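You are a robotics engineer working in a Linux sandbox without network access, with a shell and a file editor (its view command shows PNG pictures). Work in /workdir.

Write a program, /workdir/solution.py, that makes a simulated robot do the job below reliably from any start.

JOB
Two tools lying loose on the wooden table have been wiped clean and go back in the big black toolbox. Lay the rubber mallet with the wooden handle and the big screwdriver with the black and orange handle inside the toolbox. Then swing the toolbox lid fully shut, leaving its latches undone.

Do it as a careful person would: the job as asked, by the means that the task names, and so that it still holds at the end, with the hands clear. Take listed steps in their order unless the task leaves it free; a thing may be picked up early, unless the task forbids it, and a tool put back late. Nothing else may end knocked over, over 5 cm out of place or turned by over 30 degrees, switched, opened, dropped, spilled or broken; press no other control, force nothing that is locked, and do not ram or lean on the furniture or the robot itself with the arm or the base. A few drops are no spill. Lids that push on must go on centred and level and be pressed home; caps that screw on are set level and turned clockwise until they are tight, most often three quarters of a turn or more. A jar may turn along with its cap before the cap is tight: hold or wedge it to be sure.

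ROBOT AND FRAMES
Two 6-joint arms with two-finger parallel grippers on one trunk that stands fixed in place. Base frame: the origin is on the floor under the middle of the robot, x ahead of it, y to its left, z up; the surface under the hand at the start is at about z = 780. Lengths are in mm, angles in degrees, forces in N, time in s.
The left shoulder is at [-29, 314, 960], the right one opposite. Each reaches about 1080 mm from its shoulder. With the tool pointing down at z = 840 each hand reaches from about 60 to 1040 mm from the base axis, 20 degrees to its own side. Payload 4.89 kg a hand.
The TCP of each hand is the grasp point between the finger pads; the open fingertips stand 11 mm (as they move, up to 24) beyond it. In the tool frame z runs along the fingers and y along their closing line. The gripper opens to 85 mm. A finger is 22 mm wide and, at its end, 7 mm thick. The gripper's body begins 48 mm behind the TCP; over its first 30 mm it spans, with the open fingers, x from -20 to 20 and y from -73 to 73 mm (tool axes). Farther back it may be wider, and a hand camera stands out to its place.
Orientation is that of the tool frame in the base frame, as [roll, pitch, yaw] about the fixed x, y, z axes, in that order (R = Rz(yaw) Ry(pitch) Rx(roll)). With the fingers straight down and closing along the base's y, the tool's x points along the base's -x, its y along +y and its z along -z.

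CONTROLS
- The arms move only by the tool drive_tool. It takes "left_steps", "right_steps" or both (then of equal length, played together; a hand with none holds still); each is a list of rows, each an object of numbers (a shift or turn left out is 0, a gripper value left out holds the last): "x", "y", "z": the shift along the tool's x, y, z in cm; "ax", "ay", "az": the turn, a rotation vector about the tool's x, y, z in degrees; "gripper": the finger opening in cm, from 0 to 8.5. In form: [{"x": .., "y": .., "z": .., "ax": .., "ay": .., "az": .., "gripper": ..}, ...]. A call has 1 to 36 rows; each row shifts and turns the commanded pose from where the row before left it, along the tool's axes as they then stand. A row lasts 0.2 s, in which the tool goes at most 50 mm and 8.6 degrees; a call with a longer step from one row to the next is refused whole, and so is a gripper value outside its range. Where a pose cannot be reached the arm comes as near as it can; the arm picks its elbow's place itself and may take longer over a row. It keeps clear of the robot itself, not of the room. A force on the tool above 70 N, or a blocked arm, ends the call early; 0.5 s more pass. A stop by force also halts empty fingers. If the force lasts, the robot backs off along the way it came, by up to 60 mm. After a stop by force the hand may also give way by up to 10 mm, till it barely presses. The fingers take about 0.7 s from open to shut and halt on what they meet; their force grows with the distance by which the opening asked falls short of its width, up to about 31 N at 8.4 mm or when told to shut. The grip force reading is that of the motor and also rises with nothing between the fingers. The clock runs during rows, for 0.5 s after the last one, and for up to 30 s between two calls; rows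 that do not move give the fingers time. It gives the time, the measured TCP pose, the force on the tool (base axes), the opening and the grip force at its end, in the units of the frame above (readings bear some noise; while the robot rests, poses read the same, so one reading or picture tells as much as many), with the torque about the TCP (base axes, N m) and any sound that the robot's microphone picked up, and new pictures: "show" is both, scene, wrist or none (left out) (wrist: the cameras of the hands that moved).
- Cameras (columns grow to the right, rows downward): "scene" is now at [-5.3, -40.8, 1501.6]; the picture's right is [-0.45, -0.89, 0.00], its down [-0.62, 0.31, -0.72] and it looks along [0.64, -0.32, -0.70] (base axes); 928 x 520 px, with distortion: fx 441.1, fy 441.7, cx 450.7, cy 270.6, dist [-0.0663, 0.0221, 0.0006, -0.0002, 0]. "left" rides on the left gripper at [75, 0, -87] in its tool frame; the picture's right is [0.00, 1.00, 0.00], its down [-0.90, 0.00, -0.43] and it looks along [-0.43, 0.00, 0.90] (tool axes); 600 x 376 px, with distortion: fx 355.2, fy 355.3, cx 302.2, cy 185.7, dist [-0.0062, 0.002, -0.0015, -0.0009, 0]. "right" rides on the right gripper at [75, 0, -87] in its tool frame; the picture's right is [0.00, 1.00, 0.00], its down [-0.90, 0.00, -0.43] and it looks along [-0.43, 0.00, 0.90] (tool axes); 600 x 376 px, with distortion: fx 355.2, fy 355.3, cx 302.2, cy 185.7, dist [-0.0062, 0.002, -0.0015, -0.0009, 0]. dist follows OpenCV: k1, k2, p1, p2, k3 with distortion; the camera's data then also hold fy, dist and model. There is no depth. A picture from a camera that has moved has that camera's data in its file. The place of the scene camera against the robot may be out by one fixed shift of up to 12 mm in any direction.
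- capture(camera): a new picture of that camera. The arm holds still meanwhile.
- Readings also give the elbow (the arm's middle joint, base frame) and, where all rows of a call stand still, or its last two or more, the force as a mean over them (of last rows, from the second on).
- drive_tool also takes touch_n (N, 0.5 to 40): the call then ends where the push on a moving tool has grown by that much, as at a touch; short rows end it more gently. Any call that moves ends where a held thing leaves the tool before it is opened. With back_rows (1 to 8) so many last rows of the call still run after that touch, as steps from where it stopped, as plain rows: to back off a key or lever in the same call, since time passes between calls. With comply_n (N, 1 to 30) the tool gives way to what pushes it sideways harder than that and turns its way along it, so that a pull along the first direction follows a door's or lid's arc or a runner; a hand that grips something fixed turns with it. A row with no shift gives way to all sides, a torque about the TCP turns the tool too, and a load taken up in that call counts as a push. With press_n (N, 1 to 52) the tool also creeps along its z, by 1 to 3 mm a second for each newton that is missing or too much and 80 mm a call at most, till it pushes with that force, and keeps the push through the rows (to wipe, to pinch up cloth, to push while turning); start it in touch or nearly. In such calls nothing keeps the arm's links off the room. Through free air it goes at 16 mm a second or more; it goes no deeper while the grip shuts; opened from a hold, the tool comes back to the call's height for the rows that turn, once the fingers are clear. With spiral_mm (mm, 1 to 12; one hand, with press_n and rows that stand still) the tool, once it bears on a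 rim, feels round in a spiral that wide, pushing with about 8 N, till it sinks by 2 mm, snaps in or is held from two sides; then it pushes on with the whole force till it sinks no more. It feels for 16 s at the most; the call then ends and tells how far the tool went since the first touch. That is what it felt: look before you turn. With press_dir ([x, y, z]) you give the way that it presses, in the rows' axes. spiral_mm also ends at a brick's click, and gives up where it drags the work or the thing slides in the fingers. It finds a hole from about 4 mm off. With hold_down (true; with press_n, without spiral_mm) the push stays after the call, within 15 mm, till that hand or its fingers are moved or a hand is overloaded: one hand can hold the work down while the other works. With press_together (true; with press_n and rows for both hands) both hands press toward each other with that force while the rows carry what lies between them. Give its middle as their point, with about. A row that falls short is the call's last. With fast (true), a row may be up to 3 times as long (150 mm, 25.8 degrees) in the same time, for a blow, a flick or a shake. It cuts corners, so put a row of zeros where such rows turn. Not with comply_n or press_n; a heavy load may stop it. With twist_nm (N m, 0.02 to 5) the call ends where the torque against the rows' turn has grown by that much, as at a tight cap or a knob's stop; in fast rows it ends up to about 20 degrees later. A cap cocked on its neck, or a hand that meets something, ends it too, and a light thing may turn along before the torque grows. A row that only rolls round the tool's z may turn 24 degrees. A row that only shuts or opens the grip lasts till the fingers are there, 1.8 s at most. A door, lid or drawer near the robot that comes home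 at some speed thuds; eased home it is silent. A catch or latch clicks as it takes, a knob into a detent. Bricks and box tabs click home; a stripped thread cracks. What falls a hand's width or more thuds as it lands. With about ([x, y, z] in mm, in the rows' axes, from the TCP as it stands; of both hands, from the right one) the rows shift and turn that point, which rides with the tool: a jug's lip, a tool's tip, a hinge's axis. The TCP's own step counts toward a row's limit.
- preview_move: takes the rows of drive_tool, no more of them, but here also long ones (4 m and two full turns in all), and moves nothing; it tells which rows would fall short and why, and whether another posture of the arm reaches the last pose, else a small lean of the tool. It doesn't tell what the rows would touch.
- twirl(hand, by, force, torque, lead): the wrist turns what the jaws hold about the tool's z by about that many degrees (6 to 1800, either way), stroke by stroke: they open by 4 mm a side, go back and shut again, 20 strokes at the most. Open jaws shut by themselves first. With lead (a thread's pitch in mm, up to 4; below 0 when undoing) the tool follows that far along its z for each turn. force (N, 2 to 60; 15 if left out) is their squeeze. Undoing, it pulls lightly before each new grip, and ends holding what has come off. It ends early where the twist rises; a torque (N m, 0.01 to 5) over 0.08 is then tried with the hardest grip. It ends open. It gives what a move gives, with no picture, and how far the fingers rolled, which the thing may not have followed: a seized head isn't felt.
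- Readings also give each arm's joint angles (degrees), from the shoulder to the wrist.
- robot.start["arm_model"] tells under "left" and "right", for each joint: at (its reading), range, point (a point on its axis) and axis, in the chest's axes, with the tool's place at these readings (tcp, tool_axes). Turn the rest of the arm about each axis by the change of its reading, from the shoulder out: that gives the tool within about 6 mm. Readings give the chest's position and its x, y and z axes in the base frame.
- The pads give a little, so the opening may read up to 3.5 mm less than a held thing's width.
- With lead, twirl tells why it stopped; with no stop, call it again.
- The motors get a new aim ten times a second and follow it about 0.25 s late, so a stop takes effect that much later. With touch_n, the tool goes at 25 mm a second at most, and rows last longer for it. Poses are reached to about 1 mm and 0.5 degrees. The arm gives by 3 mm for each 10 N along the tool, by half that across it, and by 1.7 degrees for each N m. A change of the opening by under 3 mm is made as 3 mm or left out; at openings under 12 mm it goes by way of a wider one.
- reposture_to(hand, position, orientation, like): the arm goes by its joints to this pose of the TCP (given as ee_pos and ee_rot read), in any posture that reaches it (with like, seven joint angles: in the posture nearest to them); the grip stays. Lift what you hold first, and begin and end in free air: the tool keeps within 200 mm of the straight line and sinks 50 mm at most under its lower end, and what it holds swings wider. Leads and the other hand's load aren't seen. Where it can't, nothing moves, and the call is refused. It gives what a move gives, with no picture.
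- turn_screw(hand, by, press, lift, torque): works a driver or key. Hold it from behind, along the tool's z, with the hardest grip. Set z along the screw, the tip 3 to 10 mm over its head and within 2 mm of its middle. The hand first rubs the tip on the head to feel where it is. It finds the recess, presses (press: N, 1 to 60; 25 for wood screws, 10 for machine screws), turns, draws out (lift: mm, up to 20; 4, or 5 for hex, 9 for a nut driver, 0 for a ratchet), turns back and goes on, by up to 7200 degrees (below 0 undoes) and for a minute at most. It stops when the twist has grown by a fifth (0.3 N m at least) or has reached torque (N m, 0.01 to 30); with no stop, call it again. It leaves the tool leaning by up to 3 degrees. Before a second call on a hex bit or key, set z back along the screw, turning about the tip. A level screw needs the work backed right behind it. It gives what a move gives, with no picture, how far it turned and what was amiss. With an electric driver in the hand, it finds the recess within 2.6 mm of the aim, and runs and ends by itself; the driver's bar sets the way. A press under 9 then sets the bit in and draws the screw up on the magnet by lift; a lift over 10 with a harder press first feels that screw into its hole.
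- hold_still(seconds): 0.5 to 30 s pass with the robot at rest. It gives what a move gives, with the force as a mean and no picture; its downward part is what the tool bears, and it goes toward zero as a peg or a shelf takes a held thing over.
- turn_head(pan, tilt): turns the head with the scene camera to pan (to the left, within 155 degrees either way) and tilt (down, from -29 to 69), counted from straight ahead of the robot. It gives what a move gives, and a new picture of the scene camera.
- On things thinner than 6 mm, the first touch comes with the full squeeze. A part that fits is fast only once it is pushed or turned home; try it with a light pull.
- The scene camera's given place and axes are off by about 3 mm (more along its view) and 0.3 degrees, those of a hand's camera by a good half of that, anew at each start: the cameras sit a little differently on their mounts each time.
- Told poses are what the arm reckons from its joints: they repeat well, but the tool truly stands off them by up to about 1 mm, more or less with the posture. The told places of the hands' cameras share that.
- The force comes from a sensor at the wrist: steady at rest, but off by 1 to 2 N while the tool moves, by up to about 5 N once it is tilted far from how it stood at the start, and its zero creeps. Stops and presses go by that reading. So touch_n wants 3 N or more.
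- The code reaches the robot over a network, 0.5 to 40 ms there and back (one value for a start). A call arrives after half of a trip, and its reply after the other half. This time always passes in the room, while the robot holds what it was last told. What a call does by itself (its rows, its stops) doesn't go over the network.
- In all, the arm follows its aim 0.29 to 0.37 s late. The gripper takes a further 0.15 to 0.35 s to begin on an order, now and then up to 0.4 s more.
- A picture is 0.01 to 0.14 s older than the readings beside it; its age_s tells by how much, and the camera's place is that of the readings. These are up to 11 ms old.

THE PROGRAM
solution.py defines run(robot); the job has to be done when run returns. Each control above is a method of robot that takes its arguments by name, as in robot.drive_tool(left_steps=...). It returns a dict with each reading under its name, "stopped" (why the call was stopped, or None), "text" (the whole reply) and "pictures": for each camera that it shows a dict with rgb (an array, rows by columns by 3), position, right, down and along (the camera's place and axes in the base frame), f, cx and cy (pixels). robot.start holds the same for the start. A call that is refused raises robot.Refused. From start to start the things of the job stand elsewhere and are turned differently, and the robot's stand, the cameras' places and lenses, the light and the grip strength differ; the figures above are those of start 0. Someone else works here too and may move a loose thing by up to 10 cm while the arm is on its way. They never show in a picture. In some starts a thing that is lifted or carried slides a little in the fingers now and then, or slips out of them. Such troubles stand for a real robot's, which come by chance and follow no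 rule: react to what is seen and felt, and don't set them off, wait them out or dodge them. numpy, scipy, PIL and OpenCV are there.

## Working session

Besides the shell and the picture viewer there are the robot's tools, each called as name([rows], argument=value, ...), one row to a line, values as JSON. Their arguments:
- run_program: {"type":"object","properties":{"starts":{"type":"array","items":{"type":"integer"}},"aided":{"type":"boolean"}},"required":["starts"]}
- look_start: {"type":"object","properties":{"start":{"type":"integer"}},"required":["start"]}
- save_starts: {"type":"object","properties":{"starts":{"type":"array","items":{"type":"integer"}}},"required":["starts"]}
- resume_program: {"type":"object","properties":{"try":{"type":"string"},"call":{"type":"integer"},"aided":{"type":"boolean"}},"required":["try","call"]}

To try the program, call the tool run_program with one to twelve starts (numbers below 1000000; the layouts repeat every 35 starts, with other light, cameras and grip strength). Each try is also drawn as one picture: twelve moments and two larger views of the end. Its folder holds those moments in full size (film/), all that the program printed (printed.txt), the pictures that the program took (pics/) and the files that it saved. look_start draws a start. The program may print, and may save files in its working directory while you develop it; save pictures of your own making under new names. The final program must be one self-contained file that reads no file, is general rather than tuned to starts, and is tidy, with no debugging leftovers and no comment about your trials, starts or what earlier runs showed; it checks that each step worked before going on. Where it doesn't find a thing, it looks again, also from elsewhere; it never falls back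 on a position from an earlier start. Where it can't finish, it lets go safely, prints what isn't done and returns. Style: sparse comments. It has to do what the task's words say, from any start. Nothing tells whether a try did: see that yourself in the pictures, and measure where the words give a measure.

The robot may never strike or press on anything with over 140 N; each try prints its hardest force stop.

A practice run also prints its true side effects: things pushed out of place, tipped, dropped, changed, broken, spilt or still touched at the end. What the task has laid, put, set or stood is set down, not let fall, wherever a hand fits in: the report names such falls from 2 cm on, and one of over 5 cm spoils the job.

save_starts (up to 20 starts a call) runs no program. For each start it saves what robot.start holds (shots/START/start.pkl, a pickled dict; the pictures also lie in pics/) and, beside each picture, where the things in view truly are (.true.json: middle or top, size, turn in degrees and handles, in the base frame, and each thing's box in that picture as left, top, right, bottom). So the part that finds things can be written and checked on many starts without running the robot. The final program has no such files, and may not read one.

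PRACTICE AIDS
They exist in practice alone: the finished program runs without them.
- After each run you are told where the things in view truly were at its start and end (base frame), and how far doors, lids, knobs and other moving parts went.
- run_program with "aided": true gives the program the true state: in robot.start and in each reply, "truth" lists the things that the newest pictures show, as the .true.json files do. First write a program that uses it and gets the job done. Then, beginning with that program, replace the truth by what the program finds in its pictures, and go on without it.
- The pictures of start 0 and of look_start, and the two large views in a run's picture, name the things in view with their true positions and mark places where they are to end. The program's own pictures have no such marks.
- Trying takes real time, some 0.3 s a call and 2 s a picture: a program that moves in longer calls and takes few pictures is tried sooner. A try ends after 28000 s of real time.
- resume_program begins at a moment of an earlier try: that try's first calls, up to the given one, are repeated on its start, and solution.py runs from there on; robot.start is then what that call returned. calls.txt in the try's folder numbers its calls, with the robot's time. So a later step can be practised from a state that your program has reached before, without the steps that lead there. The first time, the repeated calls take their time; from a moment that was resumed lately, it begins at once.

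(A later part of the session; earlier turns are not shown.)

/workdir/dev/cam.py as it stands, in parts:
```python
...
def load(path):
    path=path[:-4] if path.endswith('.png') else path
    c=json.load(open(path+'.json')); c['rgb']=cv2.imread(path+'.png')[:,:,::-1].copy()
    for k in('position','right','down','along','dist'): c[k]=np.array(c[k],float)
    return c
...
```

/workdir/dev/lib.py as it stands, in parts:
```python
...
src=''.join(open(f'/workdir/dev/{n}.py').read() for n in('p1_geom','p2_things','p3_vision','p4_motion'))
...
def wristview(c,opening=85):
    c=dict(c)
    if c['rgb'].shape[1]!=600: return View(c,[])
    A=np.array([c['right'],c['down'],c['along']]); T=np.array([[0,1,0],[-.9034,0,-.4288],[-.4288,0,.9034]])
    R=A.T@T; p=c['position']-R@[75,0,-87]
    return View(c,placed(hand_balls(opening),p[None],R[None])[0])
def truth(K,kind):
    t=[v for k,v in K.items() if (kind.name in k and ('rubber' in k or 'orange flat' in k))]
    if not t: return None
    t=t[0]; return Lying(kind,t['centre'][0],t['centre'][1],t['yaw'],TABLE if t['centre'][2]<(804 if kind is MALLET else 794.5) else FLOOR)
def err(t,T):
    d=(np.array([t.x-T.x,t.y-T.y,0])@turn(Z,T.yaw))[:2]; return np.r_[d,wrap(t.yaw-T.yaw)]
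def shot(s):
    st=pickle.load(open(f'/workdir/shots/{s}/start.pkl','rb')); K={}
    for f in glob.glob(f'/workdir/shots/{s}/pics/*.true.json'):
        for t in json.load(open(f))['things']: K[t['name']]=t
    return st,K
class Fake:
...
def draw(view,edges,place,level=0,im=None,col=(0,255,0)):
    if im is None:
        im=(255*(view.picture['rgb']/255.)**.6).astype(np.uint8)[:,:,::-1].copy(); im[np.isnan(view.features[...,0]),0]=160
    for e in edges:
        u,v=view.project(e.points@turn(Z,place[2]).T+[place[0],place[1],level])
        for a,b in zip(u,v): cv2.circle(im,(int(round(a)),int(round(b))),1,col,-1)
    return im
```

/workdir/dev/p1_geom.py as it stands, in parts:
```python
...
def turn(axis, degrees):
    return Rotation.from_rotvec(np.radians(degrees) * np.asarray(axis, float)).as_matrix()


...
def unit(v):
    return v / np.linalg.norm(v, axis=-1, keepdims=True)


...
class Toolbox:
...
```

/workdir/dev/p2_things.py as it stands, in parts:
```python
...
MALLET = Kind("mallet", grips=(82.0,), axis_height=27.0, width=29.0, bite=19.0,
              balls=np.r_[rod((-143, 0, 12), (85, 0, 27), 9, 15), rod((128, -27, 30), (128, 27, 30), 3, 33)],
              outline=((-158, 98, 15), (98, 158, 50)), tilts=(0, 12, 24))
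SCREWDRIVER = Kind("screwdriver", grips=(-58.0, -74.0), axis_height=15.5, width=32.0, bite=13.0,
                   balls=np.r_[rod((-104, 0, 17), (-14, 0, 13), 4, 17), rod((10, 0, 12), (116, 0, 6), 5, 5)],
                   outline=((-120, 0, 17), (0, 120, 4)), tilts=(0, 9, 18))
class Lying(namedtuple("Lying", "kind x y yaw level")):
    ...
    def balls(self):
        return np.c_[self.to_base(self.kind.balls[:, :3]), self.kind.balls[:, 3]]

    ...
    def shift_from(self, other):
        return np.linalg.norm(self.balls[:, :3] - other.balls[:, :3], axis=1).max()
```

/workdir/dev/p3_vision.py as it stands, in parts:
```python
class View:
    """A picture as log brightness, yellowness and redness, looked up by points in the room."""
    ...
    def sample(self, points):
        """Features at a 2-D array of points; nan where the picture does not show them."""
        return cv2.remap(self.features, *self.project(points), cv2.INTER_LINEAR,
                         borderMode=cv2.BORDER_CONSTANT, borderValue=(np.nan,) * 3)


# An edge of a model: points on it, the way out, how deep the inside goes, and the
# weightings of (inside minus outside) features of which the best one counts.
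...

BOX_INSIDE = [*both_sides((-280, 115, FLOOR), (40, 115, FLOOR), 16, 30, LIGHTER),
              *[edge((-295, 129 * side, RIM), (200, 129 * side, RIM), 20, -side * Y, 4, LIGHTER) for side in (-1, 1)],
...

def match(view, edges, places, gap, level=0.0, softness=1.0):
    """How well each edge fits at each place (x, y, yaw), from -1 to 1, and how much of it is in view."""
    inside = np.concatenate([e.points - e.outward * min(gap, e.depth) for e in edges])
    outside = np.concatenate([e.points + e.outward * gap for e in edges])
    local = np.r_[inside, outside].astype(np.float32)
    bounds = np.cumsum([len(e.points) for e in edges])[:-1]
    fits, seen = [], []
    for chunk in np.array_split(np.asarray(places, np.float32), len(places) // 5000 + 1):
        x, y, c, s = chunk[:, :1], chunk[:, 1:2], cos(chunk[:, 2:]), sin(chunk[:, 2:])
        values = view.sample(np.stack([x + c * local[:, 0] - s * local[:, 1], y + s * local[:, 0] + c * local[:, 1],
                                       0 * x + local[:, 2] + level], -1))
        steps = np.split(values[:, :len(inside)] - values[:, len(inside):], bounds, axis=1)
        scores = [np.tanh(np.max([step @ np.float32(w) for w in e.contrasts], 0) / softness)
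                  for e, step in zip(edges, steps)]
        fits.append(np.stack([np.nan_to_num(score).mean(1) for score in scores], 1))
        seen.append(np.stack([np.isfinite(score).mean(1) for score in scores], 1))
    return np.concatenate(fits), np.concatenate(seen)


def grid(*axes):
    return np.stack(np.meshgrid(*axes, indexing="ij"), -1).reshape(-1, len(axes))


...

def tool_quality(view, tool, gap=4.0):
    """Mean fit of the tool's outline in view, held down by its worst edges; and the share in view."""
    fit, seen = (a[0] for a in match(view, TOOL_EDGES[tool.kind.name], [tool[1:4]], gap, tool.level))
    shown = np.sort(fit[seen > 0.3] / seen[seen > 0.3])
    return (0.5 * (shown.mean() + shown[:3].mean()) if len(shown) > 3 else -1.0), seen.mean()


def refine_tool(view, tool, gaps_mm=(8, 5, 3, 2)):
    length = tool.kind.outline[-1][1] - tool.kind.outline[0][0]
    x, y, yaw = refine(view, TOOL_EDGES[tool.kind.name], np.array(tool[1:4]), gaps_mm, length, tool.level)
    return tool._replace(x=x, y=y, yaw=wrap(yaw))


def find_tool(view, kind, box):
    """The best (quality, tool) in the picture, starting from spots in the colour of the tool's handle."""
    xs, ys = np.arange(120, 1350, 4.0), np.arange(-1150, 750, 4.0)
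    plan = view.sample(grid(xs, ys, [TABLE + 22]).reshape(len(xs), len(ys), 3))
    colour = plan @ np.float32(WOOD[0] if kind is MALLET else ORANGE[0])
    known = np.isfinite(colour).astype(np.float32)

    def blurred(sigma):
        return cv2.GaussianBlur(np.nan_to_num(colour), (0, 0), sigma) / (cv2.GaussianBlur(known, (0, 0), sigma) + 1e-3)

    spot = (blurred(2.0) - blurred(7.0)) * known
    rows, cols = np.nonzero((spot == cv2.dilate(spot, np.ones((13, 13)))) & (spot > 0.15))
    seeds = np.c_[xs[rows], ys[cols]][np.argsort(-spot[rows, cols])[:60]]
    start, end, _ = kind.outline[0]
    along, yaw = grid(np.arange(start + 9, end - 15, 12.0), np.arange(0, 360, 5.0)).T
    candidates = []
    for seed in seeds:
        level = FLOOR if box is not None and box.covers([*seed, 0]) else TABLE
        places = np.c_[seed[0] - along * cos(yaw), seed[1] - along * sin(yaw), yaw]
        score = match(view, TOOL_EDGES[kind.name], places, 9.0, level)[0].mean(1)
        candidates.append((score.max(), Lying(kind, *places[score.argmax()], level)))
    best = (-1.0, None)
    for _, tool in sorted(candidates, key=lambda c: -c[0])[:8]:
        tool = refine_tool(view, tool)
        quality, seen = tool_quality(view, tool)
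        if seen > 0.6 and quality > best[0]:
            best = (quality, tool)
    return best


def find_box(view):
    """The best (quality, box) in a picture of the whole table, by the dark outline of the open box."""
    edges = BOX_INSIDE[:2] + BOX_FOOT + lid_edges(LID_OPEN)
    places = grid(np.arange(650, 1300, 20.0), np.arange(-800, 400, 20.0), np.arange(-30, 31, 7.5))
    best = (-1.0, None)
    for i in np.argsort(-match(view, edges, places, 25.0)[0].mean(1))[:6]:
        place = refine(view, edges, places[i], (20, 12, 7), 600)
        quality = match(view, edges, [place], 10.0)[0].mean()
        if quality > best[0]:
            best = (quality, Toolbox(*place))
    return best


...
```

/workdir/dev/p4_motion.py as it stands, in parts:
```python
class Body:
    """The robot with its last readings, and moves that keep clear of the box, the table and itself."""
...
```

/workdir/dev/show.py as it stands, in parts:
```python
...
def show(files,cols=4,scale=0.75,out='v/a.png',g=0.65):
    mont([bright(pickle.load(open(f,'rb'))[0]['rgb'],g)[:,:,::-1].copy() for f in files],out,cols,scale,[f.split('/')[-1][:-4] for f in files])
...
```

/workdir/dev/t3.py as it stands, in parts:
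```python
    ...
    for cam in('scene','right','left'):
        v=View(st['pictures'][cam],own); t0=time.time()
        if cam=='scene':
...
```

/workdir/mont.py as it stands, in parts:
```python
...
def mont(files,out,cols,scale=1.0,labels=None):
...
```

View /workdir/v/a.png

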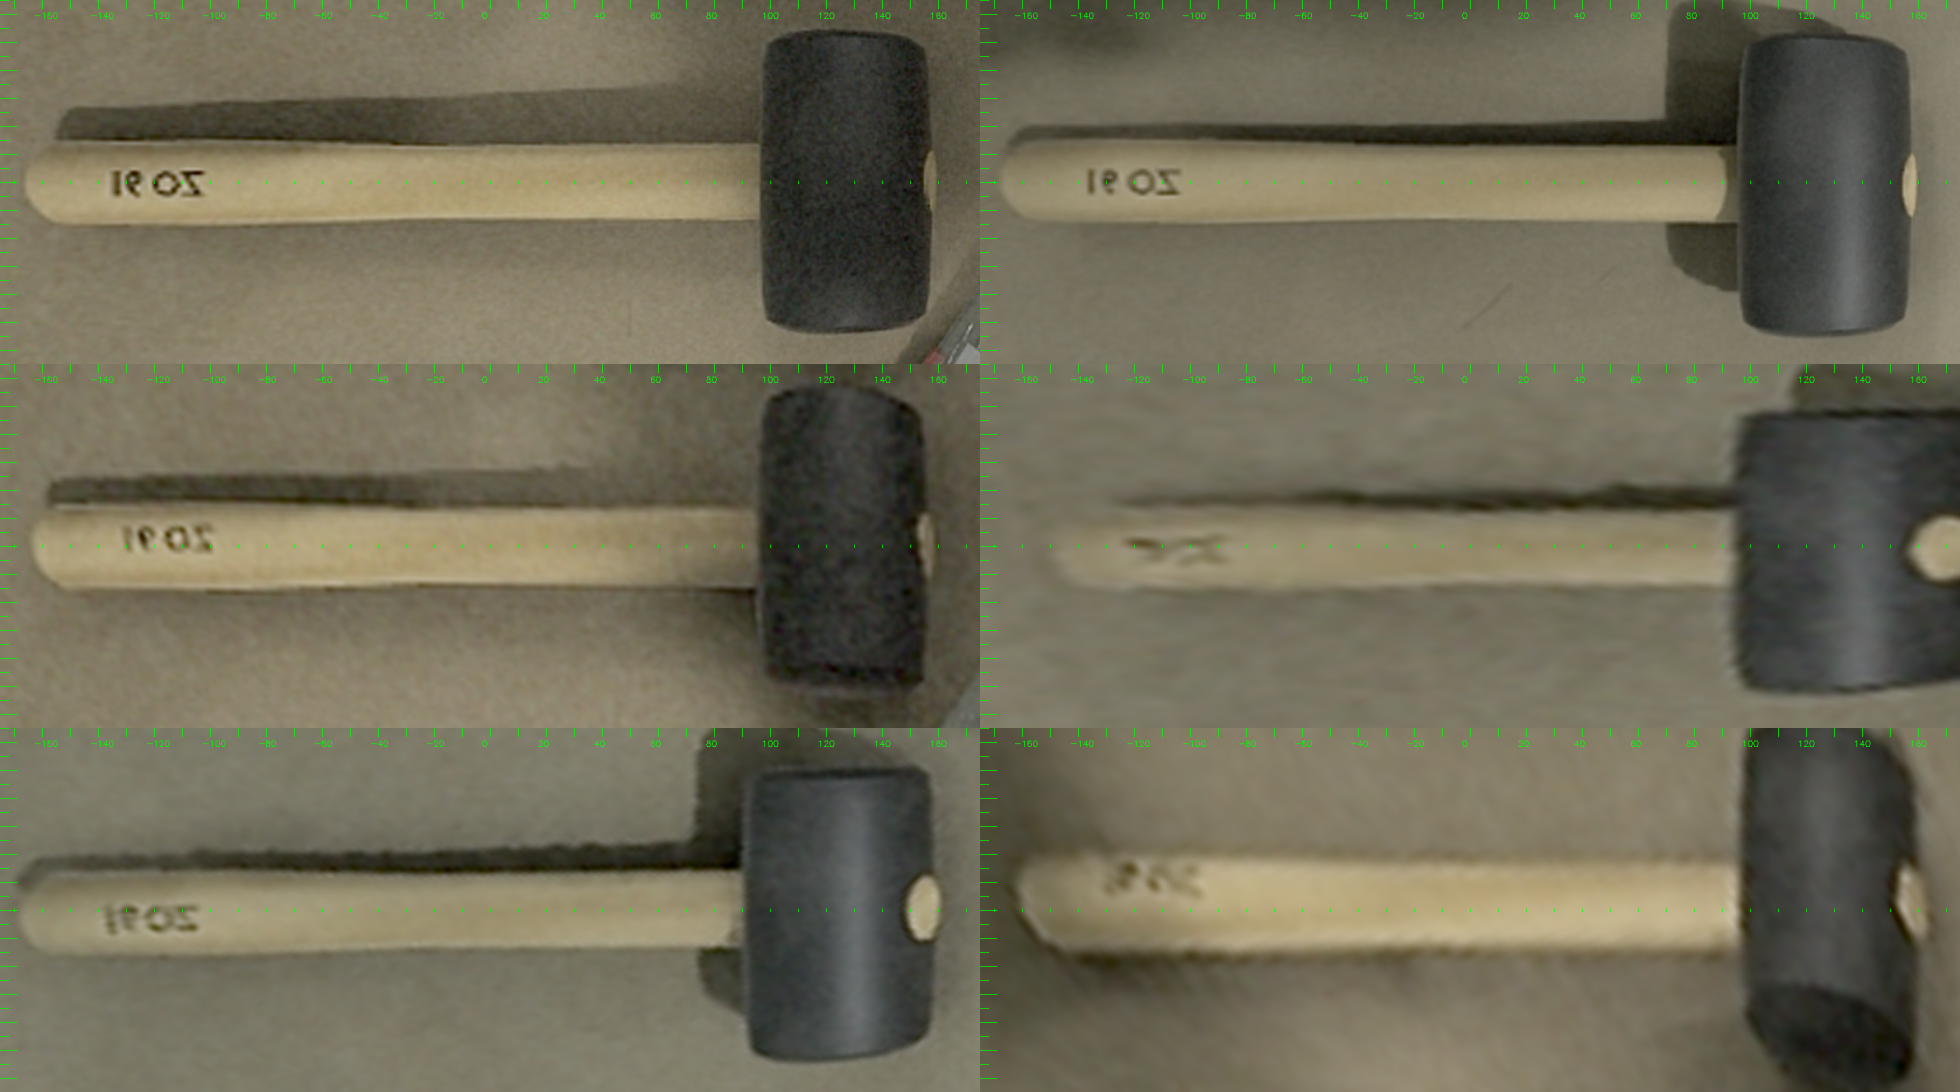

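```bash
cd /workdir && python3 - <<'E'
s=open('dev/p3_vision.py').read()
a=s.index('# An edge of a model'); b=s.index('BOX_INSIDE')
s=s[:a]+'''# An edge of a model runs a radius away from its points, as the camera sees it, give or take its slack.
# Of its contrasts, which weight the features just inside minus those just outside, the best one counts.
Edge = namedtuple("Edge", "points outward depth contrasts radius slack", defaults=(0.0, 0.0))
WOOD = [(1.6, 2.0, 0)]
BLACK = [(-1.6, -2.0, 0)]
ORANGE = [(0, 0, 3.0)]
STEEL = [(2.0, -3.0, 0), (-1.2, -3.0, 0)]
LIGHTER = [(3.0, 0, 0)]
DARKER = [(-2.0, 0, 0)]
DIFFERENT = [(3.0, 0, 0), (-3.0, 0, 0), (0, 4.0, 0), (0, -4.0, 0)]


def edge(start, end, count, outward, *rest):
    return Edge(np.linspace(start, end, count), outward, *rest)


def both_sides(start, end, count, *rest):
    return [edge(np.multiply(start, (1, side, 1)), np.multiply(end, (1, side, 1)), count, side * Y, *rest)
            for side in (-1, 1)]


TOOL_EDGES = {
    MALLET.name: [*both_sides((-145, 4, 12), (-50, 3.5, 18), 6, 12, WOOD, 11),
                  *both_sides((-30, 3, 20), (65, 3, 26), 6, 12, WOOD, 10.5),
                  edge((-150, -5, 12), (-150, 5, 12), 3, -X, 30, WOOD, 11, 4),
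                  edge((127.5, -7, 30), (127.5, 7, 30), 3, -X, 20, BLACK, 30),
                  *[edge((127.5, 22 * side, 30), (127.5, 38 * side, 30), 3, -X, 20, BLACK, 29.5) for side in (-1, 1)],
                  *[edge((127.5, 18 * side, 30), (127.5, 38 * side, 30), 3, X, 20, BLACK, 29.5) for side in (-1, 1)],
                  *both_sides((118, 26, 30), (137, 26, 30), 3, 40, BLACK, 28, 6)],
    SCREWDRIVER.name: [*both_sides((-100, 0, 17), (-58, 0, 14.5), 5, 6, BLACK, 15.5),
                       *both_sides((-32, 0, 13), (-12, 0, 12), 3, 8, BLACK, 12, 1),
                       edge((-105, -4, 17), (-105, 4, 17), 3, -X, 6, ORANGE, 15.5),
                       edge((-106, -6, 31), (-106, 6, 31), 3, X, 5, ORANGE),
                       *[edge((s, -8, z), (s, 8, z), 4, way * X, 8, ORANGE)
                         for s, z, way in ((-79, 30, 1), (-56, 28, -1), (-39, 24, 1))],
                       *both_sides((8, 0, 10.5), (112, 0, 4.5), 8, 3.5, STEEL, 3.5)]}

'''+s[b:]
a=s.index('def match'); b=s.index('def grid')
s=s[:a]+'''def match(view, edges, places, gap, level=0.0, softness=1.0):
    """How well each edge fits at each place (x, y, yaw), from -1 to 1, and how much of it is in view."""
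    counts = [len(e.points) for e in edges]
    points = np.concatenate([e.points for e in edges]).astype(np.float32)
    outward = np.repeat(np.float32([e.outward for e in edges]), counts, 0)
    reach = np.repeat(np.float32([(e.radius - min(e.slack + gap, e.depth), e.radius + e.slack + gap) for e in edges]),
                      counts, 0)
    fits, seen = [], []
    for chunk in np.array_split(np.asarray(places, float), len(places) // 3000 + 1):
        axes = turn(Z, chunk[:, 2:]).transpose(0, 2, 1).astype(np.float32)
        centres = points @ axes + np.float32(np.c_[chunk[:, :2], np.full(len(chunk), level)])[:, None]
        sight, normals = unit(centres - view.position), outward @ axes
        normals = unit(normals - sight * (normals * sight).sum(-1, keepdims=True))
        steps = view.sample(centres + normals * reach[:, :1]) - view.sample(centres + normals * reach[:, 1:])
        scores = [np.tanh(np.max([step @ np.float32(w) for w in e.contrasts], 0) / softness)
                  for e, step in zip(edges, np.split(steps, np.cumsum(counts)[:-1], axis=1))]
        fits.append(np.stack([np.nan_to_num(score).mean(1) for score in scores], 1))
        seen.append(np.stack([np.isfinite(score).mean(1) for score in scores], 1))
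    return np.concatenate(fits), np.concatenate(seen)


'''+s[b:]
open('dev/p3_vision.py','w').write(s)
E
cat > dev/t8.py <<'E'
exec(open('dev/lib.py').read())
np.set_printoptions(precision=2)
rows={}
for d in ['runs/004_start0']+sorted(glob.glob('runs/007_*')):
    for f in sorted(glob.glob(d+'/p*.pkl')):
        c,K,names=pickle.load(open(f,'rb')); tag=f.split('_')[-1][:-4]
        if not(tag in('survey','box') or tag.endswith('210') or tag.endswith('70')): continue
        v=wristview(c)
        if c['rgb'].shape[1]>600: tag='scene'
        for kind in(MALLET,SCREWDRIVER):
            T=truth(K,kind)
            if T is None or tool_quality(v,T)[1]<0.7: continue
            t=refine_tool(v,T); fit,seen=match(v,TOOL_EDGES[kind.name],[t[1:4]],4.,t.level)
            rows.setdefault((kind.name,tag),[]).append((fit[0]/np.maximum(seen[0],1e-6),err(t,T),tool_quality(v,t)[0]))
for k,r in sorted(rows.items()):
    print(k,len(r)); F=np.array([a[0] for a in r]); e=np.array([a[1] for a in r])
    print('  mean',F.mean(0)); print('  min ',F.min(0)); print('  err',e.mean(0),e.std(0),'q',np.sort([a[2] for a in r]))
E
python3 dev/t8.py
```

```text
('mallet', 'box') 14
  mean [ 0.95  0.95  0.95  0.97  0.97  0.99  0.57  0.55  0.01 -0.06  0.6   0.71]
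  min  [ 0.94  0.94  0.94  0.96  0.96  0.98  0.35  0.46 -0.18 -0.18  0.49  0.6 ]
  err [1.29 1.85 0.41] [1.37 1.56 0.33] q [0.36 0.38 0.38 0.39 0.4  0.4  0.41 0.42 0.43 0.43 0.44 0.46 0.46 0.49]
('mallet', 'mallet210') 9
  mean [0.88 0.8  0.93 0.84 0.62 0.98 0.64 0.86 0.89 0.92 0.83 0.91]
  min  [0.75 0.62 0.87 0.67 0.4  0.96 0.18 0.62 0.72 0.71 0.55 0.84]
  err [ 0.79  2.78 -0.06] [1.24 0.96 0.27] q [0.64 0.65 0.65 0.72 0.75 0.78 0.79 0.82 0.84]
('mallet', 'mallet70') 9
  mean [0.93 0.75 0.94 0.83 0.   0.98 0.64 0.84 0.91 0.92 0.61 0.87]
  min  [0.85 0.18 0.89 0.61 0.   0.92 0.08 0.46 0.68 0.71 0.33 0.78]
  err [ 0.42  2.55 -0.  ] [1.03 0.97 0.33] q [0.62 0.64 0.74 0.76 0.76 0.76 0.77 0.77 0.78]
('mallet', 'scene') 9
  mean [0.59 0.67 0.67 0.72 0.59 0.89 0.85 0.86 0.8  0.76 0.77 0.87]
  min  [0.46 0.54 0.55 0.62 0.33 0.2  0.65 0.71 0.51 0.54 0.58 0.76]
  err [ 5.41  2.41 -0.43] [6.84 3.76 0.48] q [0.52 0.63 0.65 0.65 0.66 0.66 0.67 0.67 0.72]
('mallet', 'survey') 9
  mean [0.88 0.79 0.9  0.83 0.7  0.95 0.64 0.72 0.75 0.79 0.68 0.85]
  min  [ 0.8   0.68  0.82  0.75  0.57  0.71 -0.02  0.4   0.09  0.65  0.47  0.73]
  err [-1.75  0.95 -0.31] [1.6  2.28 0.28] q [0.59 0.62 0.65 0.66 0.67 0.7  0.72 0.76 0.78]
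('screwdriver', 'box') 7
  mean [ 0.29 -0.01  0.19 -0.05  0.9   0.73  0.62  0.66  0.63  0.76  0.71]
  min  [-0.04 -0.21  0.07 -0.24  0.87  0.48  0.58  0.61  0.57  0.73  0.66]
  err [ 0.09 -0.39  0.15] [1.48 2.75 0.48] q [0.2  0.22 0.22 0.23 0.23 0.33 0.33]
('screwdriver', 'scene') 9
  mean [0.6  0.64 0.72 0.62 0.81 0.72 0.63 0.56 0.54 0.88 0.87]
  min  [ 0.28  0.4  -0.03  0.02  0.72  0.5   0.58  0.5   0.46  0.72  0.69]
  err [ 1.07 -1.81 -0.02] [3.51 4.23 0.29] q [0.45 0.45 0.53 0.59 0.6  0.62 0.64 0.69 0.7 ]
('screwdriver', 'screwdriver210') 7
  mean [0.63 0.74 0.74 0.58 0.9  0.91 0.51 0.58 0.45 0.95 0.95]
  min  [0.3  0.51 0.48 0.01 0.88 0.9  0.45 0.52 0.4  0.9  0.91]
  err [-0.47 -0.07 -0.11] [1.24 2.28 0.44] q [0.47 0.56 0.56 0.57 0.62 0.65 0.69]
('screwdriver', 'screwdriver70') 7
  mean [0.68 0.75 0.78 0.6  0.88 0.84 0.45 0.48 0.43 0.95 0.96]
  min  [ 0.23  0.4   0.5  -0.12  0.79  0.61  0.43  0.44  0.4   0.88  0.94]
  err [-0.73 -0.18 -0.04] [1.49 2.34 0.49] q [0.38 0.53 0.57 0.57 0.57 0.6  0.63]
('screwdriver', 'survey') 9
  mean [0.52 0.51 0.57 0.65 0.74 0.78 0.64 0.62 0.56 0.94 0.92]
  min  [0.23 0.17 0.07 0.45 0.   0.65 0.55 0.58 0.52 0.87 0.86]
  err [0.54 0.06 0.17] [2.81 1.53 0.28] q [0.45 0.47 0.56 0.57 0.57 0.58 0.6  0.61 0.66]
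```

```bash
cd /workdir && cat > dev/t9.py <<'E'
exec(open('dev/lib.py').read())
from multiprocessing import Pool
fs=src[src.index('def find_tool'):src.index('def find_box')]
fs=fs[:fs.index('    best = (-1.0, None)')].replace('def find_tool','def cands')+"    return [refine_tool(view,t) for _,t in sorted(candidates,key=lambda c:-c[0])[:8]]\n"
exec(fs)
def one(v,K,name):
    out=[]; box=Toolbox(*K['toolbox'].get('top',K['toolbox'].get('centre'))[:2],0)
    for kind in(MALLET,SCREWDRIVER):
        T=truth(K,kind); vis=tool_quality(v,T)[1] if T else 0; L=[]
        for t in cands(v,kind,box):
            fit,seen=match(v,TOOL_EDGES[kind.name],[t[1:4]],4.,t.level)
            L.append((fit[0],seen[0],T is not None and t.shift_from(T)<25,tuple(t[1:]),t.shift_from(T) if T else 999))
        out.append((name,kind.name,vis,L))
    return out
def job(a):
    if isinstance(a,int):
        st,K=shot(a); b=Body(Fake(st)); own=np.r_[b.balls('left'),b.balls('right')]
        return sum([one(View(st['pictures'][cam],own),K,f'shot{a}{cam}') for cam in('scene','right','left')],[])
    c,K,names=pickle.load(open(a,'rb')); tag=a.split('_')[-1][:-4]
    if not(tag in('survey','box','end') or tag.endswith('210') or tag.endswith('70')): return []
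    if tag=='end': K={'toolbox':K['toolbox']}
    return one(wristview(c),K,a)
with Pool(2) as p: R=sum(p.map(job,list(range(20))+sorted(glob.glob('runs/00[47]*/p*.pkl'))),[])
pickle.dump(R,open('v/cands.pkl','wb'))
E
time python3 dev/t9.py
cat > dev/t10.py <<'E'
import pickle,numpy as np
np.set_printoptions(precision=2,suppress=True,linewidth=200)
R=pickle.load(open('v/cands.pkl','rb'))
def sh(f,s): return np.sort(f[s>0.3]/s[s>0.3])
F={'mean':lambda f,s:sh(f,s).mean(),'w3':lambda f,s:.5*(sh(f,s).mean()+sh(f,s)[:3].mean()),'sum':lambda f,s:f.mean(),
   'mid':lambda f,s:sh(f,s)[2:].mean()*.5+.5*sh(f,s)[2:5].mean(),'mix':lambda f,s:f.mean()/np.sqrt(s.mean())}
for kind in('mallet','screwdriver'):
  for n,fn in F.items():
    tr=[];fa=[];miss=[]
    for name,k,vis,L in R:
        if k!=kind: continue
        L=[l for l in L if l[1].mean()>0.6]
        t=[fn(*l[:2]) for l in L if l[2]]; f=[fn(*l[:2]) for l in L if l[4]>130]
        if t: tr.append((max(t),name))
        elif vis>0.7: miss.append(name)
        if f: fa.append((max(f),name))
    tr.sort(); fa.sort(reverse=True)
    print(kind,n,len(tr),'true',np.array([a for a,_ in tr[:10]]),'false',np.array([a for a,_ in fa[:10]]))
  print(' low',[n for _,n in tr[:4]],'\n high',[n for _,n in fa[:4]],'\n miss',miss)
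E
python3 dev/t10.py
```

```text
mallet mean 92 true [0.6  0.62 0.65 0.65 0.66 0.66 0.67 0.67 0.67 0.67] false [0.93 0.93 0.91 0.89 0.83 0.82 0.81 0.77 0.65 0.65]
mallet w3 92 true [0.31 0.31 0.36 0.38 0.39 0.4  0.41 0.42 0.43 0.44] false [0.92 0.92 0.89 0.85 0.78 0.75 0.71 0.65 0.53 0.51]
mallet sum 92 true [0.46 0.47 0.54 0.58 0.6  0.6  0.6  0.62 0.65 0.65] false [0.59 0.56 0.56 0.56 0.55 0.55 0.55 0.55 0.55 0.54]
mallet mid 92 true [0.57 0.59 0.63 0.66 0.67 0.67 0.67 0.67 0.68 0.69] false [0.94 0.94 0.94 0.94 0.93 0.93 0.91 0.84 0.73 0.72]
mallet mix 92 true [0.56 0.57 0.6  0.62 0.62 0.65 0.65 0.66 0.66 0.67] false [0.7  0.7  0.69 0.67 0.62 0.61 0.6  0.6  0.59 0.58]
 low ['shot15left', 'shot5left', 'shot16scene', 'shot8scene'] 
 high ['runs/004_start0/p04_mallet210.pkl', 'runs/007_start1/p04_mallet210.pkl', 'runs/007_start9/p04_mallet210.pkl', 'runs/007_start4/p04_mallet210.pkl'] 
 miss []
screwdriver mean 87 true [0.48 0.49 0.49 0.49 0.49 0.5  0.52 0.52 0.6  0.6 ] false [0.53 0.5  0.49 0.49 0.48 0.48 0.47 0.47 0.47 0.47]
screwdriver w3 87 true [0.2  0.21 0.22 0.23 0.23 0.32 0.32 0.37 0.45 0.45] false [0.42 0.37 0.36 0.34 0.33 0.32 0.31 0.31 0.31 0.31]
screwdriver sum 87 true [0.45 0.46 0.47 0.48 0.48 0.48 0.49 0.49 0.49 0.49] false [0.49 0.47 0.44 0.42 0.42 0.41 0.41 0.41 0.41 0.4 ]
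screwdriver mid 87 true [0.49 0.51 0.52 0.53 0.53 0.54 0.54 0.54 0.59 0.61] false [0.58 0.56 0.53 0.5  0.5  0.46 0.46 0.46 0.46 0.45]
screwdriver mix 87 true [0.48 0.49 0.49 0.49 0.49 0.49 0.52 0.52 0.53 0.54] false [0.49 0.47 0.44 0.44 0.44 0.43 0.43 0.42 0.42 0.42]
 low ['runs/007_start13/p13_box.pkl', 'runs/007_start9/p13_box.pkl', 'runs/007_start6/p13_box.pkl', 'runs/007_start3/p10_screwdriver70.pkl'] 
 high ['shot15scene', 'shot9scene', 'shot3scene', 'runs/007_start1/p13_box.pkl'] 
 miss []
real	1m3.087s
user	2m0.230s
sys	0m0.278s
```

```bash
cd /workdir && cat > dev/t10.py <<'E'
import pickle,numpy as np
np.set_printoptions(precision=2,suppress=True,linewidth=200)
R=pickle.load(open('v/cands.pkl','rb'))
def parts(P,comb,floor=0.35):
    def fn(f,s):
        v=np.array([f[p].mean()/max(s[p].mean(),floor) for p in P]); return comb(v)
    return fn
G={'mallet':{'min2':parts([[0,1,2,3,4],[5,6,7,8,9,10,11]],np.min),'min3':parts([[0,2,4],[1,3],[5,6,7,8,9,10,11]],np.min),'min4':parts([[0,2,4],[1,3],[5,6,7],[8,9,10,11]],np.min)},
 'screwdriver':{'min2':parts([[4,5,6,7,8],[9,10]],np.min),'min3':parts([[4,5],[6,7,8],[9,10]],np.min),'gm3':parts([[4,5],[6,7,8],[9,10]],lambda v:np.cbrt(np.maximum(v,0).prod())),
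 'minb':parts([[0,1,2,3,4,5],[6,7,8],[9,10]],np.min),'minc':parts([[4,5,6,7,8],[0,1,2,3,9,10]],np.min)}}
for kind in G:
  for n,fn in G[kind].items():
    tr=[];fa=[];miss=[]
    for name,k,vis,L in R:
        if k!=kind: continue
        L=[l for l in L if l[1].mean()>0.6]
        t=[fn(*l[:2]) for l in L if l[2]]; f=[fn(*l[:2]) for l in L if l[4]>130]
        if t: tr.append((max(t),name))
        elif vis>0.7: miss.append(name)
        if f: fa.append((max(f),name))
    tr.sort(); fa.sort(reverse=True)
    print(kind,n,len(tr),'true',np.array([a for a,_ in tr[:10]]),'false',np.array([a for a,_ in fa[:10]]))
    print(' low',[n for _,n in tr[:3]],' high',[n for _,n in fa[:3]])
E
python3 dev/t10.py
```

```text
mallet min2 92 true [0.28 0.3  0.44 0.44 0.45 0.46 0.46 0.48 0.49 0.5 ] false [0.57 0.55 0.55 0.54 0.54 0.52 0.52 0.52 0.51 0.5 ]
 low ['shot8scene', 'shot16scene', 'runs/007_start9/p08_box.pkl']  high ['shot2right', 'shot18left', 'shot0left']
mallet min3 92 true [0.21 0.23 0.4  0.44 0.44 0.45 0.45 0.46 0.46 0.48] false [0.53 0.51 0.49 0.48 0.47 0.46 0.46 0.45 0.44 0.44]
 low ['shot8scene', 'shot16scene', 'shot6scene']  high ['shot18left', 'shot16left', 'shot0left']
mallet min4 92 true [0.21 0.23 0.26 0.26 0.28 0.28 0.3  0.3  0.32 0.32] false [0.49 0.47 0.46 0.43 0.43 0.42 0.42 0.41 0.4  0.4 ]
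 low ['shot8scene', 'shot16scene', 'runs/007_start9/p13_box.pkl']  high ['shot0left', 'shot6left', 'shot16left']
screwdriver min2 87 true [0.   0.   0.18 0.35 0.54 0.54 0.55 0.56 0.56 0.59] false [0.47 0.45 0.44 0.42 0.42 0.42 0.41 0.41 0.41 0.4 ]
 low ['shot3right', 'shot8left', 'shot8right']  high ['runs/007_start9/p05_mallet70.pkl', 'runs/007_start1/p13_box.pkl', 'shot6scene']
screwdriver min3 87 true [0.   0.   0.   0.   0.18 0.35 0.44 0.44 0.44 0.45] false [0.33 0.33 0.32 0.3  0.3  0.3  0.3  0.29 0.29 0.28]
 low ['shot0left', 'shot1right', 'shot3right']  high ['shot11left', 'shot12scene', 'runs/007_start6/p17_end.pkl']
screwdriver gm3 87 true [0.   0.   0.   0.   0.41 0.57 0.59 0.63 0.65 0.66] false [0.42 0.41 0.41 0.4  0.39 0.39 0.39 0.38 0.38 0.37]
 low ['shot0left', 'shot1right', 'shot3right']  high ['runs/007_start6/p16_end.pkl', 'shot8scene', 'shot6scene']
screwdriver minb 87 true [0.   0.   0.18 0.31 0.33 0.34 0.34 0.34 0.35 0.36] false [0.45 0.38 0.37 0.37 0.37 0.36 0.36 0.36 0.35 0.35]
 low ['shot3right', 'shot8left', 'shot8right']  high ['runs/007_start1/p13_box.pkl', 'shot15scene', 'runs/007_start11/p03_box.pkl']
screwdriver minc 87 true [0.25 0.28 0.29 0.29 0.29 0.4  0.41 0.49 0.51 0.53] false [0.49 0.47 0.46 0.42 0.41 0.41 0.4  0.39 0.39 0.38]
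 low ['runs/007_start13/p13_box.pkl', 'runs/004_start0/p15_box.pkl', 'runs/007_start6/p13_box.pkl']  high ['runs/007_start1/p13_box.pkl', 'runs/007_start11/p03_box.pkl', 'runs/007_start4/p13_box.pkl']
```

```bash
cd /workdir && cat > dev/t10b.py <<'E'
exec(open('dev/t10.py').read().split('G={')[0])
gm=lambda v:np.maximum(v,0).prod()**(1/len(v))
G={'mallet':{'gm2':parts([[0,1,2,3,4],[5,6,7,8,9,10,11]],gm),'gm3':parts([[0,1,4],[2,3],[5,6,7,8,9,10,11]],gm),'gm4':parts([[0,1,4],[2,3],[5],[6,7,8,9,10,11]],gm),'gm4b':parts([[0,2,4],[1,3],[5],[6,7,8,9,10,11]],gm),'gm5':parts([[0,2,4],[1,3],[5],[6,8,10],[7,9,11]],gm)}}
exec('for kind in G'+open('dev/t10.py').read().split('for kind in G')[1])
E
python3 dev/t10b.py
```

```text
mallet gm2 92 true [0.49 0.5  0.59 0.62 0.65 0.65 0.65 0.66 0.66 0.66] false [0.65 0.63 0.59 0.58 0.58 0.57 0.57 0.56 0.55 0.54]
 low ['shot8scene', 'shot16scene', 'shot5left']  high ['shot0left', 'shot7left', 'shot6left']
mallet gm3 92 true [0.   0.   0.   0.   0.17 0.46 0.47 0.55 0.58 0.6 ] false [0.57 0.57 0.56 0.55 0.54 0.54 0.54 0.53 0.53 0.53]
 low ['shot15left', 'shot3left', 'shot5left']  high ['shot0left', 'shot16scene', 'shot17left']
mallet gm4 92 true [0.   0.   0.   0.   0.27 0.44 0.5  0.55 0.55 0.63] false [0.62 0.61 0.6  0.59 0.59 0.58 0.56 0.56 0.56 0.55]
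 low ['shot15left', 'shot3left', 'shot5left']  high ['shot16scene', 'shot0left', 'shot15scene']
mallet gm4b 92 true [0.44 0.5  0.51 0.52 0.65 0.67 0.69 0.7  0.71 0.73] false [0.65 0.62 0.62 0.59 0.59 0.58 0.58 0.58 0.57 0.57]
 low ['shot13scene', 'runs/007_start13/p01_survey.pkl', 'shot8scene']  high ['shot0left', 'shot7left', 'shot6left']
mallet gm5 92 true [0.49 0.55 0.56 0.56 0.64 0.64 0.64 0.65 0.66 0.66] false [0.64 0.6  0.57 0.57 0.55 0.54 0.54 0.54 0.54 0.53]
 low ['shot13scene', 'runs/007_start13/p01_survey.pkl', 'shot8scene']  high ['shot7left', 'shot6left', 'shot2right']
```

```bash
cd /workdir && python3 - <<'E'
s=open('dev/p3_vision.py').read()
a=s.index('TOOL_EDGES = {'); b=s.index('BOX_INSIDE')
s=s[:a]+'''def mallet_side(side):
    handle = [edge((-145, 4 * side, 12), (-50, 3.5 * side, 18), 6, side * Y, 12, WOOD, 11),
              edge((-30, 3 * side, 20), (65, 3 * side, 26), 6, side * Y, 12, WOOD, 10.5),
              edge((-150, 1 * side, 12), (-150, 5 * side, 12), 2, -X, 30, WOOD, 11, 4)]
    head = [*[edge((127.5, 20 * side, 30), (127.5, 38 * side, 30), 3, way, 20, BLACK, 29.5) for way in (-X, X)],
            edge((118, 26 * side, 30), (137, 26 * side, 30), 3, side * Y, 40, BLACK, 28, 6)]
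    return handle, head


# The parts of each tool, all of which have to show.
PARTS = {
    MALLET.name: [*mallet_side(-1), *mallet_side(1), [edge((127.5, -7, 30), (127.5, 7, 30), 3, -X, 20, BLACK, 30)]],
    SCREWDRIVER.name: [[edge((-105, -4, 17), (-105, 4, 17), 3, -X, 6, ORANGE, 15.5),
                        edge((-106, -6, 31), (-106, 6, 31), 3, X, 5, ORANGE),
                        *both_sides((-112, 0, 17), (-108, 0, 17), 2, 6, ORANGE, 14)],
                       [edge((s, -8, z), (s, 8, z), 4, way * X, 8, ORANGE)
                        for s, z, way in ((-79, 30, 1), (-56, 28, -1), (-39, 24, 1))],
                       [*both_sides((6, 0, 10.5), (54, 0, 8), 5, 3.5, STEEL, 3.5),
                        *both_sides((66, 0, 7), (114, 0, 4.5), 5, 3.5, STEEL, 3.5)]]}
TOOL_EDGES = {name: sum(parts, []) for name, parts in PARTS.items()}

'''+s[b:]
a=s.index('def tool_quality'); b=s.index('def refine_tool')
s=s[:a]+'''def tool_quality(view, tool):
    """The geometric mean of how well the tool's parts fit, as far as they are in view."""
    fits = [match(view, part, [tool[1:4]], 4.0, tool.level) for part in PARTS[tool.kind.name]]
    return np.prod([max(fit.mean(), 0) / max(seen.mean(), 0.35) for fit, seen in fits]) ** (1 / len(fits))


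'''+s[b:]
a=s.index('    best = (-1.0, None)\n    for _, tool'); b=s.index('def find_box')
s=s[:a]+'''    tools = [refine_tool(view, tool) for _, tool in sorted(candidates, key=lambda c: -c[0])[:8]]
    return [(tool_quality(view, tool), tool) for tool in tools]


'''+s[b:]
s=s.replace('def find_tool(view, kind, box):\n    """The best (quality, tool) in the picture, starting','def sightings(view, kind, box):\n    """Candidates (quality, tool) in the picture, starting')
open('dev/p3_vision.py','w').write(s)
E
cat > dev/t9.py <<'E'
exec(open('dev/lib.py').read())
from multiprocessing import Pool
np.set_printoptions(precision=2)
def one(v,K,name,tag):
    out=[]; box=Toolbox(*K['toolbox'].get('top',K['toolbox'].get('centre'))[:2],0)
    for kind in(MALLET,SCREWDRIVER):
        T=truth(K,kind); vis=match(v,TOOL_EDGES[kind.name],[T[1:4]],4.,T.level)[1].mean() if T else 0
        L=sorted(sightings(v,kind,box),key=lambda a:-a[0])
        tr=[(q,err(t,T)) for q,t in L if T and t.shift_from(T)<25]; fa=[q for q,t in L if not T or t.shift_from(T)>=25]
        out.append((kind.name,tag,name,vis,tr[0] if tr else None,fa[0] if fa else 0))
    return out
def job(a):
    if isinstance(a,int):
        st,K=shot(a); b=Body(Fake(st)); own=np.r_[b.balls('left'),b.balls('right')]
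        return sum([one(View(st['pictures'][cam],own),K,f'shot{a}',cam) for cam in('scene','right','left')],[])
    c,K,names=pickle.load(open(a,'rb')); tag=a.split('_')[-1][:-4]
    if not(tag in('survey','box','end') or tag.endswith('210') or tag.endswith('70')): return []
    if tag=='end': K={'toolbox':K['toolbox']}
    return one(wristview(c),K,a[5:-4],'scene' if c['rgb'].shape[1]>600 else {'survey':'right','end':'right'}.get(tag,tag))
with Pool(2) as p: R=sum(p.map(job,list(range(20))+sorted(glob.glob('runs/00[47]*/p*.pkl'))),[])
for key in sorted({r[:2] for r in R}):
    r=[a for a in R if a[:2]==key]; t=[a[4] for a in r if a[4] and a[3]>.7]
    print(key,'false',np.sort([a[5] for a in r])[::-1][:4],'miss',[a[2] for a in r if a[3]>.7 and not a[4]])
    if t: e=np.array([a[1] for a in t]); print('    true',len(t),np.sort([a[0] for a in t])[:8],'err',e.mean(0),e.std(0),np.abs(e).max(0))
E
time python3 dev/t9.py
```

```text
('mallet', 'box') false [0.64 0.64 0.64 0.63] miss []
    true 14 [0.65 0.65 0.66 0.66 0.67 0.67 0.68 0.68] err [3.04 1.84 0.41] [6.09 1.58 0.36] [24.5   4.06  1.05]
('mallet', 'left') false [0.61 0.58 0.56 0.56] miss []
    true 2 [0.78 0.81] err [-1.03  0.48 -1.08] [4.88 2.85 0.14] [5.91 3.33 1.22]
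('mallet', 'mallet210') false [0.57 0.44 0.43 0.4 ] miss []
    true 9 [0.78 0.79 0.79 0.82 0.85 0.87 0.87 0.88] err [ 0.83  2.77 -0.12] [1.29 0.98 0.28] [2.88 3.86 0.56]
('mallet', 'mallet70') false [0.46 0.41 0.41 0.41] miss []
    true 9 [0.77 0.8  0.87 0.87 0.87 0.88 0.88 0.89] err [0.43 2.53 0.2 ] [1.04 0.97 0.27] [2.49 3.51 0.82]
('mallet', 'right') false [0.64 0.53 0.51 0.51] miss []
    true 29 [0.72 0.72 0.73 0.74 0.75 0.76 0.76 0.77] err [-0.94  0.86 -0.41] [2.45 2.12 0.32] [4.73 6.02 1.05]
('mallet', 'scene') false [0.6  0.6  0.56 0.55] miss []
    true 27 [0.51 0.51 0.51 0.59 0.68 0.68 0.69 0.7 ] err [ 6.33  1.52 -0.47] [5.78 3.57 0.49] [18.71  9.06  1.49]
('mallet', 'screwdriver210') false [0.43 0.43 0.41 0.41] miss []
('mallet', 'screwdriver70') false [0.47 0.45 0.32 0.31] miss []
('screwdriver', 'box') false [0.44 0.43 0.42 0.41] miss []
    true 7 [0.68 0.7  0.73 0.74 0.74 0.75 0.75] err [-0.69 -0.22  0.02] [1.45 2.35 0.35] [3.23 3.78 0.69]
('screwdriver', 'left') false [0.52 0.52 0.51 0.49] miss []
    true 12 [0.71 0.71 0.76 0.76 0.76 0.76 0.77 0.77] err [-2.33  0.28 -0.04] [2.16 1.81 0.4 ] [6.14 3.73 0.67]
('screwdriver', 'mallet210') false [0.33 0.32 0.18 0.18] miss []
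('screwdriver', 'mallet70') false [0.27 0.2  0.17 0.17] miss []
('screwdriver', 'right') false [0.53 0.48 0.47 0.47] miss []
    true 20 [0.68 0.68 0.72 0.73 0.74 0.75 0.75 0.76] err [-0.08  0.18  0.22] [2.38 1.97 0.47] [4.65 4.83 1.29]
('screwdriver', 'scene') false [0.57 0.56 0.55 0.54] miss []
    true 28 [0.59 0.62 0.63 0.64 0.66 0.67 0.67 0.67] err [ 0.38 -0.88  0.05] [3.87 4.54 0.49] [ 8.83 11.39  0.92]
('screwdriver', 'screwdriver210') false [0.39 0.27 0.14 0.  ] miss []
    true 7 [0.64 0.68 0.74 0.74 0.75 0.75 0.77] err [-0.62 -0.21 -0.02] [1.28 2.35 0.28] [2.82 3.21 0.53]
('screwdriver', 'screwdriver70') false [0.07 0.04 0.   0.  ] miss []
    true 7 [0.5  0.55 0.71 0.72 0.73 0.73 0.73] err [-0.56 -0.29  0.09] [1.26 2.41 0.85] [3.28 3.65 2.06]
real	0m57.:00s
user	1m49.187s
sys	0m0.276s
```

```bash
cd /workdir && cat > dev/t5.py <<'E'
exec(open('dev/lib.py').read())
sys.path.insert(0,'.'); from mont import mont
np.set_printoptions(precision=2)
ims=[];lab=[]
kind=MALLET if sys.argv[1]=='m' else SCREWDRIVER
for f in sys.argv[4:]:
    c,K,names=pickle.load(open(f,'rb')); v=wristview(c); T=truth(K,kind)
    box=Toolbox(*K['toolbox'].get('top',K['toolbox'].get('centre'))[:2],0)
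    L=sorted(sightings(v,kind,box),key=lambda a:-a[0]); q,t=L[0]
    for a,b in L[:4]: print(f[5:],'%.2f'%a,err(b,T),match(v,TOOL_EDGES[kind.name],[b[1:4]],4.,b.level)[0][0])
    im=draw(v,TOOL_EDGES[kind.name],T[1:4],T.level)
    if t: draw(v,TOOL_EDGES[kind.name],t[1:4],t.level,im,(255,0,255))
    ims.append(im); lab.append(f.split('_',1)[1][:-4]+' %.2f'%q)
mont(ims,'v/a.png',int(sys.argv[2]),float(sys.argv[3]),lab)
E
python3 dev/t5.py m 3 1.1 runs/007_start{3,4,6,9,13}/p13_box.pkl
```

```text
007_start3/p13_box.pkl 0.65 [1.16 3.51 0.56] [ 0.95  0.97  0.97  0.53  0.09  0.49  0.95  0.98  0.97  0.55 -0.14  0.61  0.99]
007_start3/p13_box.pkl 0.64 [27.15  3.69  0.76] [ 0.95  0.96 -0.22  0.57  0.85  0.83  0.97  0.97 -0.27  0.46  0.88  0.95  0.58]
007_start3/p13_box.pkl 0.64 [27.15  3.69  0.76] [ 0.95  0.96 -0.22  0.57  0.85  0.83  0.97  0.97 -0.27  0.46  0.88  0.95  0.58]
007_start3/p13_box.pkl 0.36 [113.7  145.27  74.06] [ 0.16 -0.09  0.99  0.3   0.34  0.9   0.12 -0.15  0.99  0.41 -0.14  0.15  0.78]
007_start4/p13_box.pkl 0.72 [4.34 1.38 0.61] [0.95 0.95 0.97 0.65 0.1  0.69 0.95 0.96 0.97 0.56 0.09 0.71 0.99]
007_start4/p13_box.pkl 0.64 [29.46  1.73  0.84] [ 0.95  0.94 -0.26  0.61  0.82  0.81  0.96  0.96 -0.28  0.51  0.77  0.94  0.64]
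007_start4/p13_box.pkl 0.64 [29.45  1.73  0.84] [ 0.95  0.94 -0.26  0.61  0.82  0.81  0.96  0.96 -0.28  0.51  0.77  0.94  0.64]
007_start4/p13_box.pkl 0.37 [114.13 143.22  74.8 ] [ 0.24 -0.09  0.96  0.29  0.18  0.98  0.14 -0.15  0.96  0.57 -0.09 -0.    0.76]
007_start6/p13_box.pkl 0.68 [1.5  2.24 0.36] [ 0.95  0.95  0.97  0.62 -0.11  0.66  0.95  0.96  0.97  0.55 -0.09  0.76  0.99]
007_start6/p13_box.pkl 0.63 [24.92  2.4   0.59] [ 0.94  0.94 -0.21  0.57  0.83  0.81  0.96  0.96 -0.3   0.46  0.77  0.95  0.62]
007_start6/p13_box.pkl 0.63 [24.92  2.4   0.59] [ 0.94  0.94 -0.21  0.57  0.83  0.81  0.96  0.96 -0.3   0.46  0.77  0.95  0.62]
007_start6/p13_box.pkl 0.47 [192.53  48.69  97.23] [-0.04  0.    0.92  0.08  0.29  0.43  0.66  0.36  0.82  0.8   0.92 -0.06  0.9 ]
007_start9/p13_box.pkl 0.67 [ 0.34  3.61 -0.1 ] [ 0.95  0.94  0.97  0.57  0.08  0.6   0.94  0.96  0.96  0.51 -0.1   0.68  0.98]
007_start9/p13_box.pkl 0.59 [23.99  4.21  0.38] [ 0.94  0.94 -0.21  0.46  0.77  0.82  0.95  0.95 -0.21  0.4   0.77  0.94  0.49]
007_start9/p13_box.pkl 0.59 [23.99  4.21  0.38] [ 0.94  0.94 -0.21  0.46  0.77  0.82  0.95  0.95 -0.21  0.4   0.77  0.94  0.48]
007_start9/p13_box.pkl 0.42 [ -91.8  -139.7     4.38] [ 0.3  -0.09  0.88  0.36  0.94  0.98  0.8   0.54  0.77 -0.04  0.05  0.82  0.24]
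007_start13/p13_box.pkl 0.67 [24.5  -0.91  0.61] [ 0.95  0.96 -0.2   0.67  0.82  0.87  0.97  0.97 -0.27  0.53  0.84  0.95  0.72]
007_start13/p13_box.pkl 0.67 [24.5  -0.91  0.61] [ 0.95  0.96 -0.2   0.67  0.82  0.87  0.96  0.97 -0.27  0.53  0.84  0.95  0.72]
007_start13/p13_box.pkl 0.65 [-0.15 -0.74  0.74] [ 0.94  0.96  0.96  0.49 -0.15  0.62  0.96  0.98  0.97  0.51 -0.09  0.73  0.98]
007_start13/p13_box.pkl 0.35 [ -94.98 -146.47    4.79] [ 0.22 -0.12  0.84  0.03  0.97  0.95  0.59  0.66  0.62  0.07 -0.    0.76  0.14]
```

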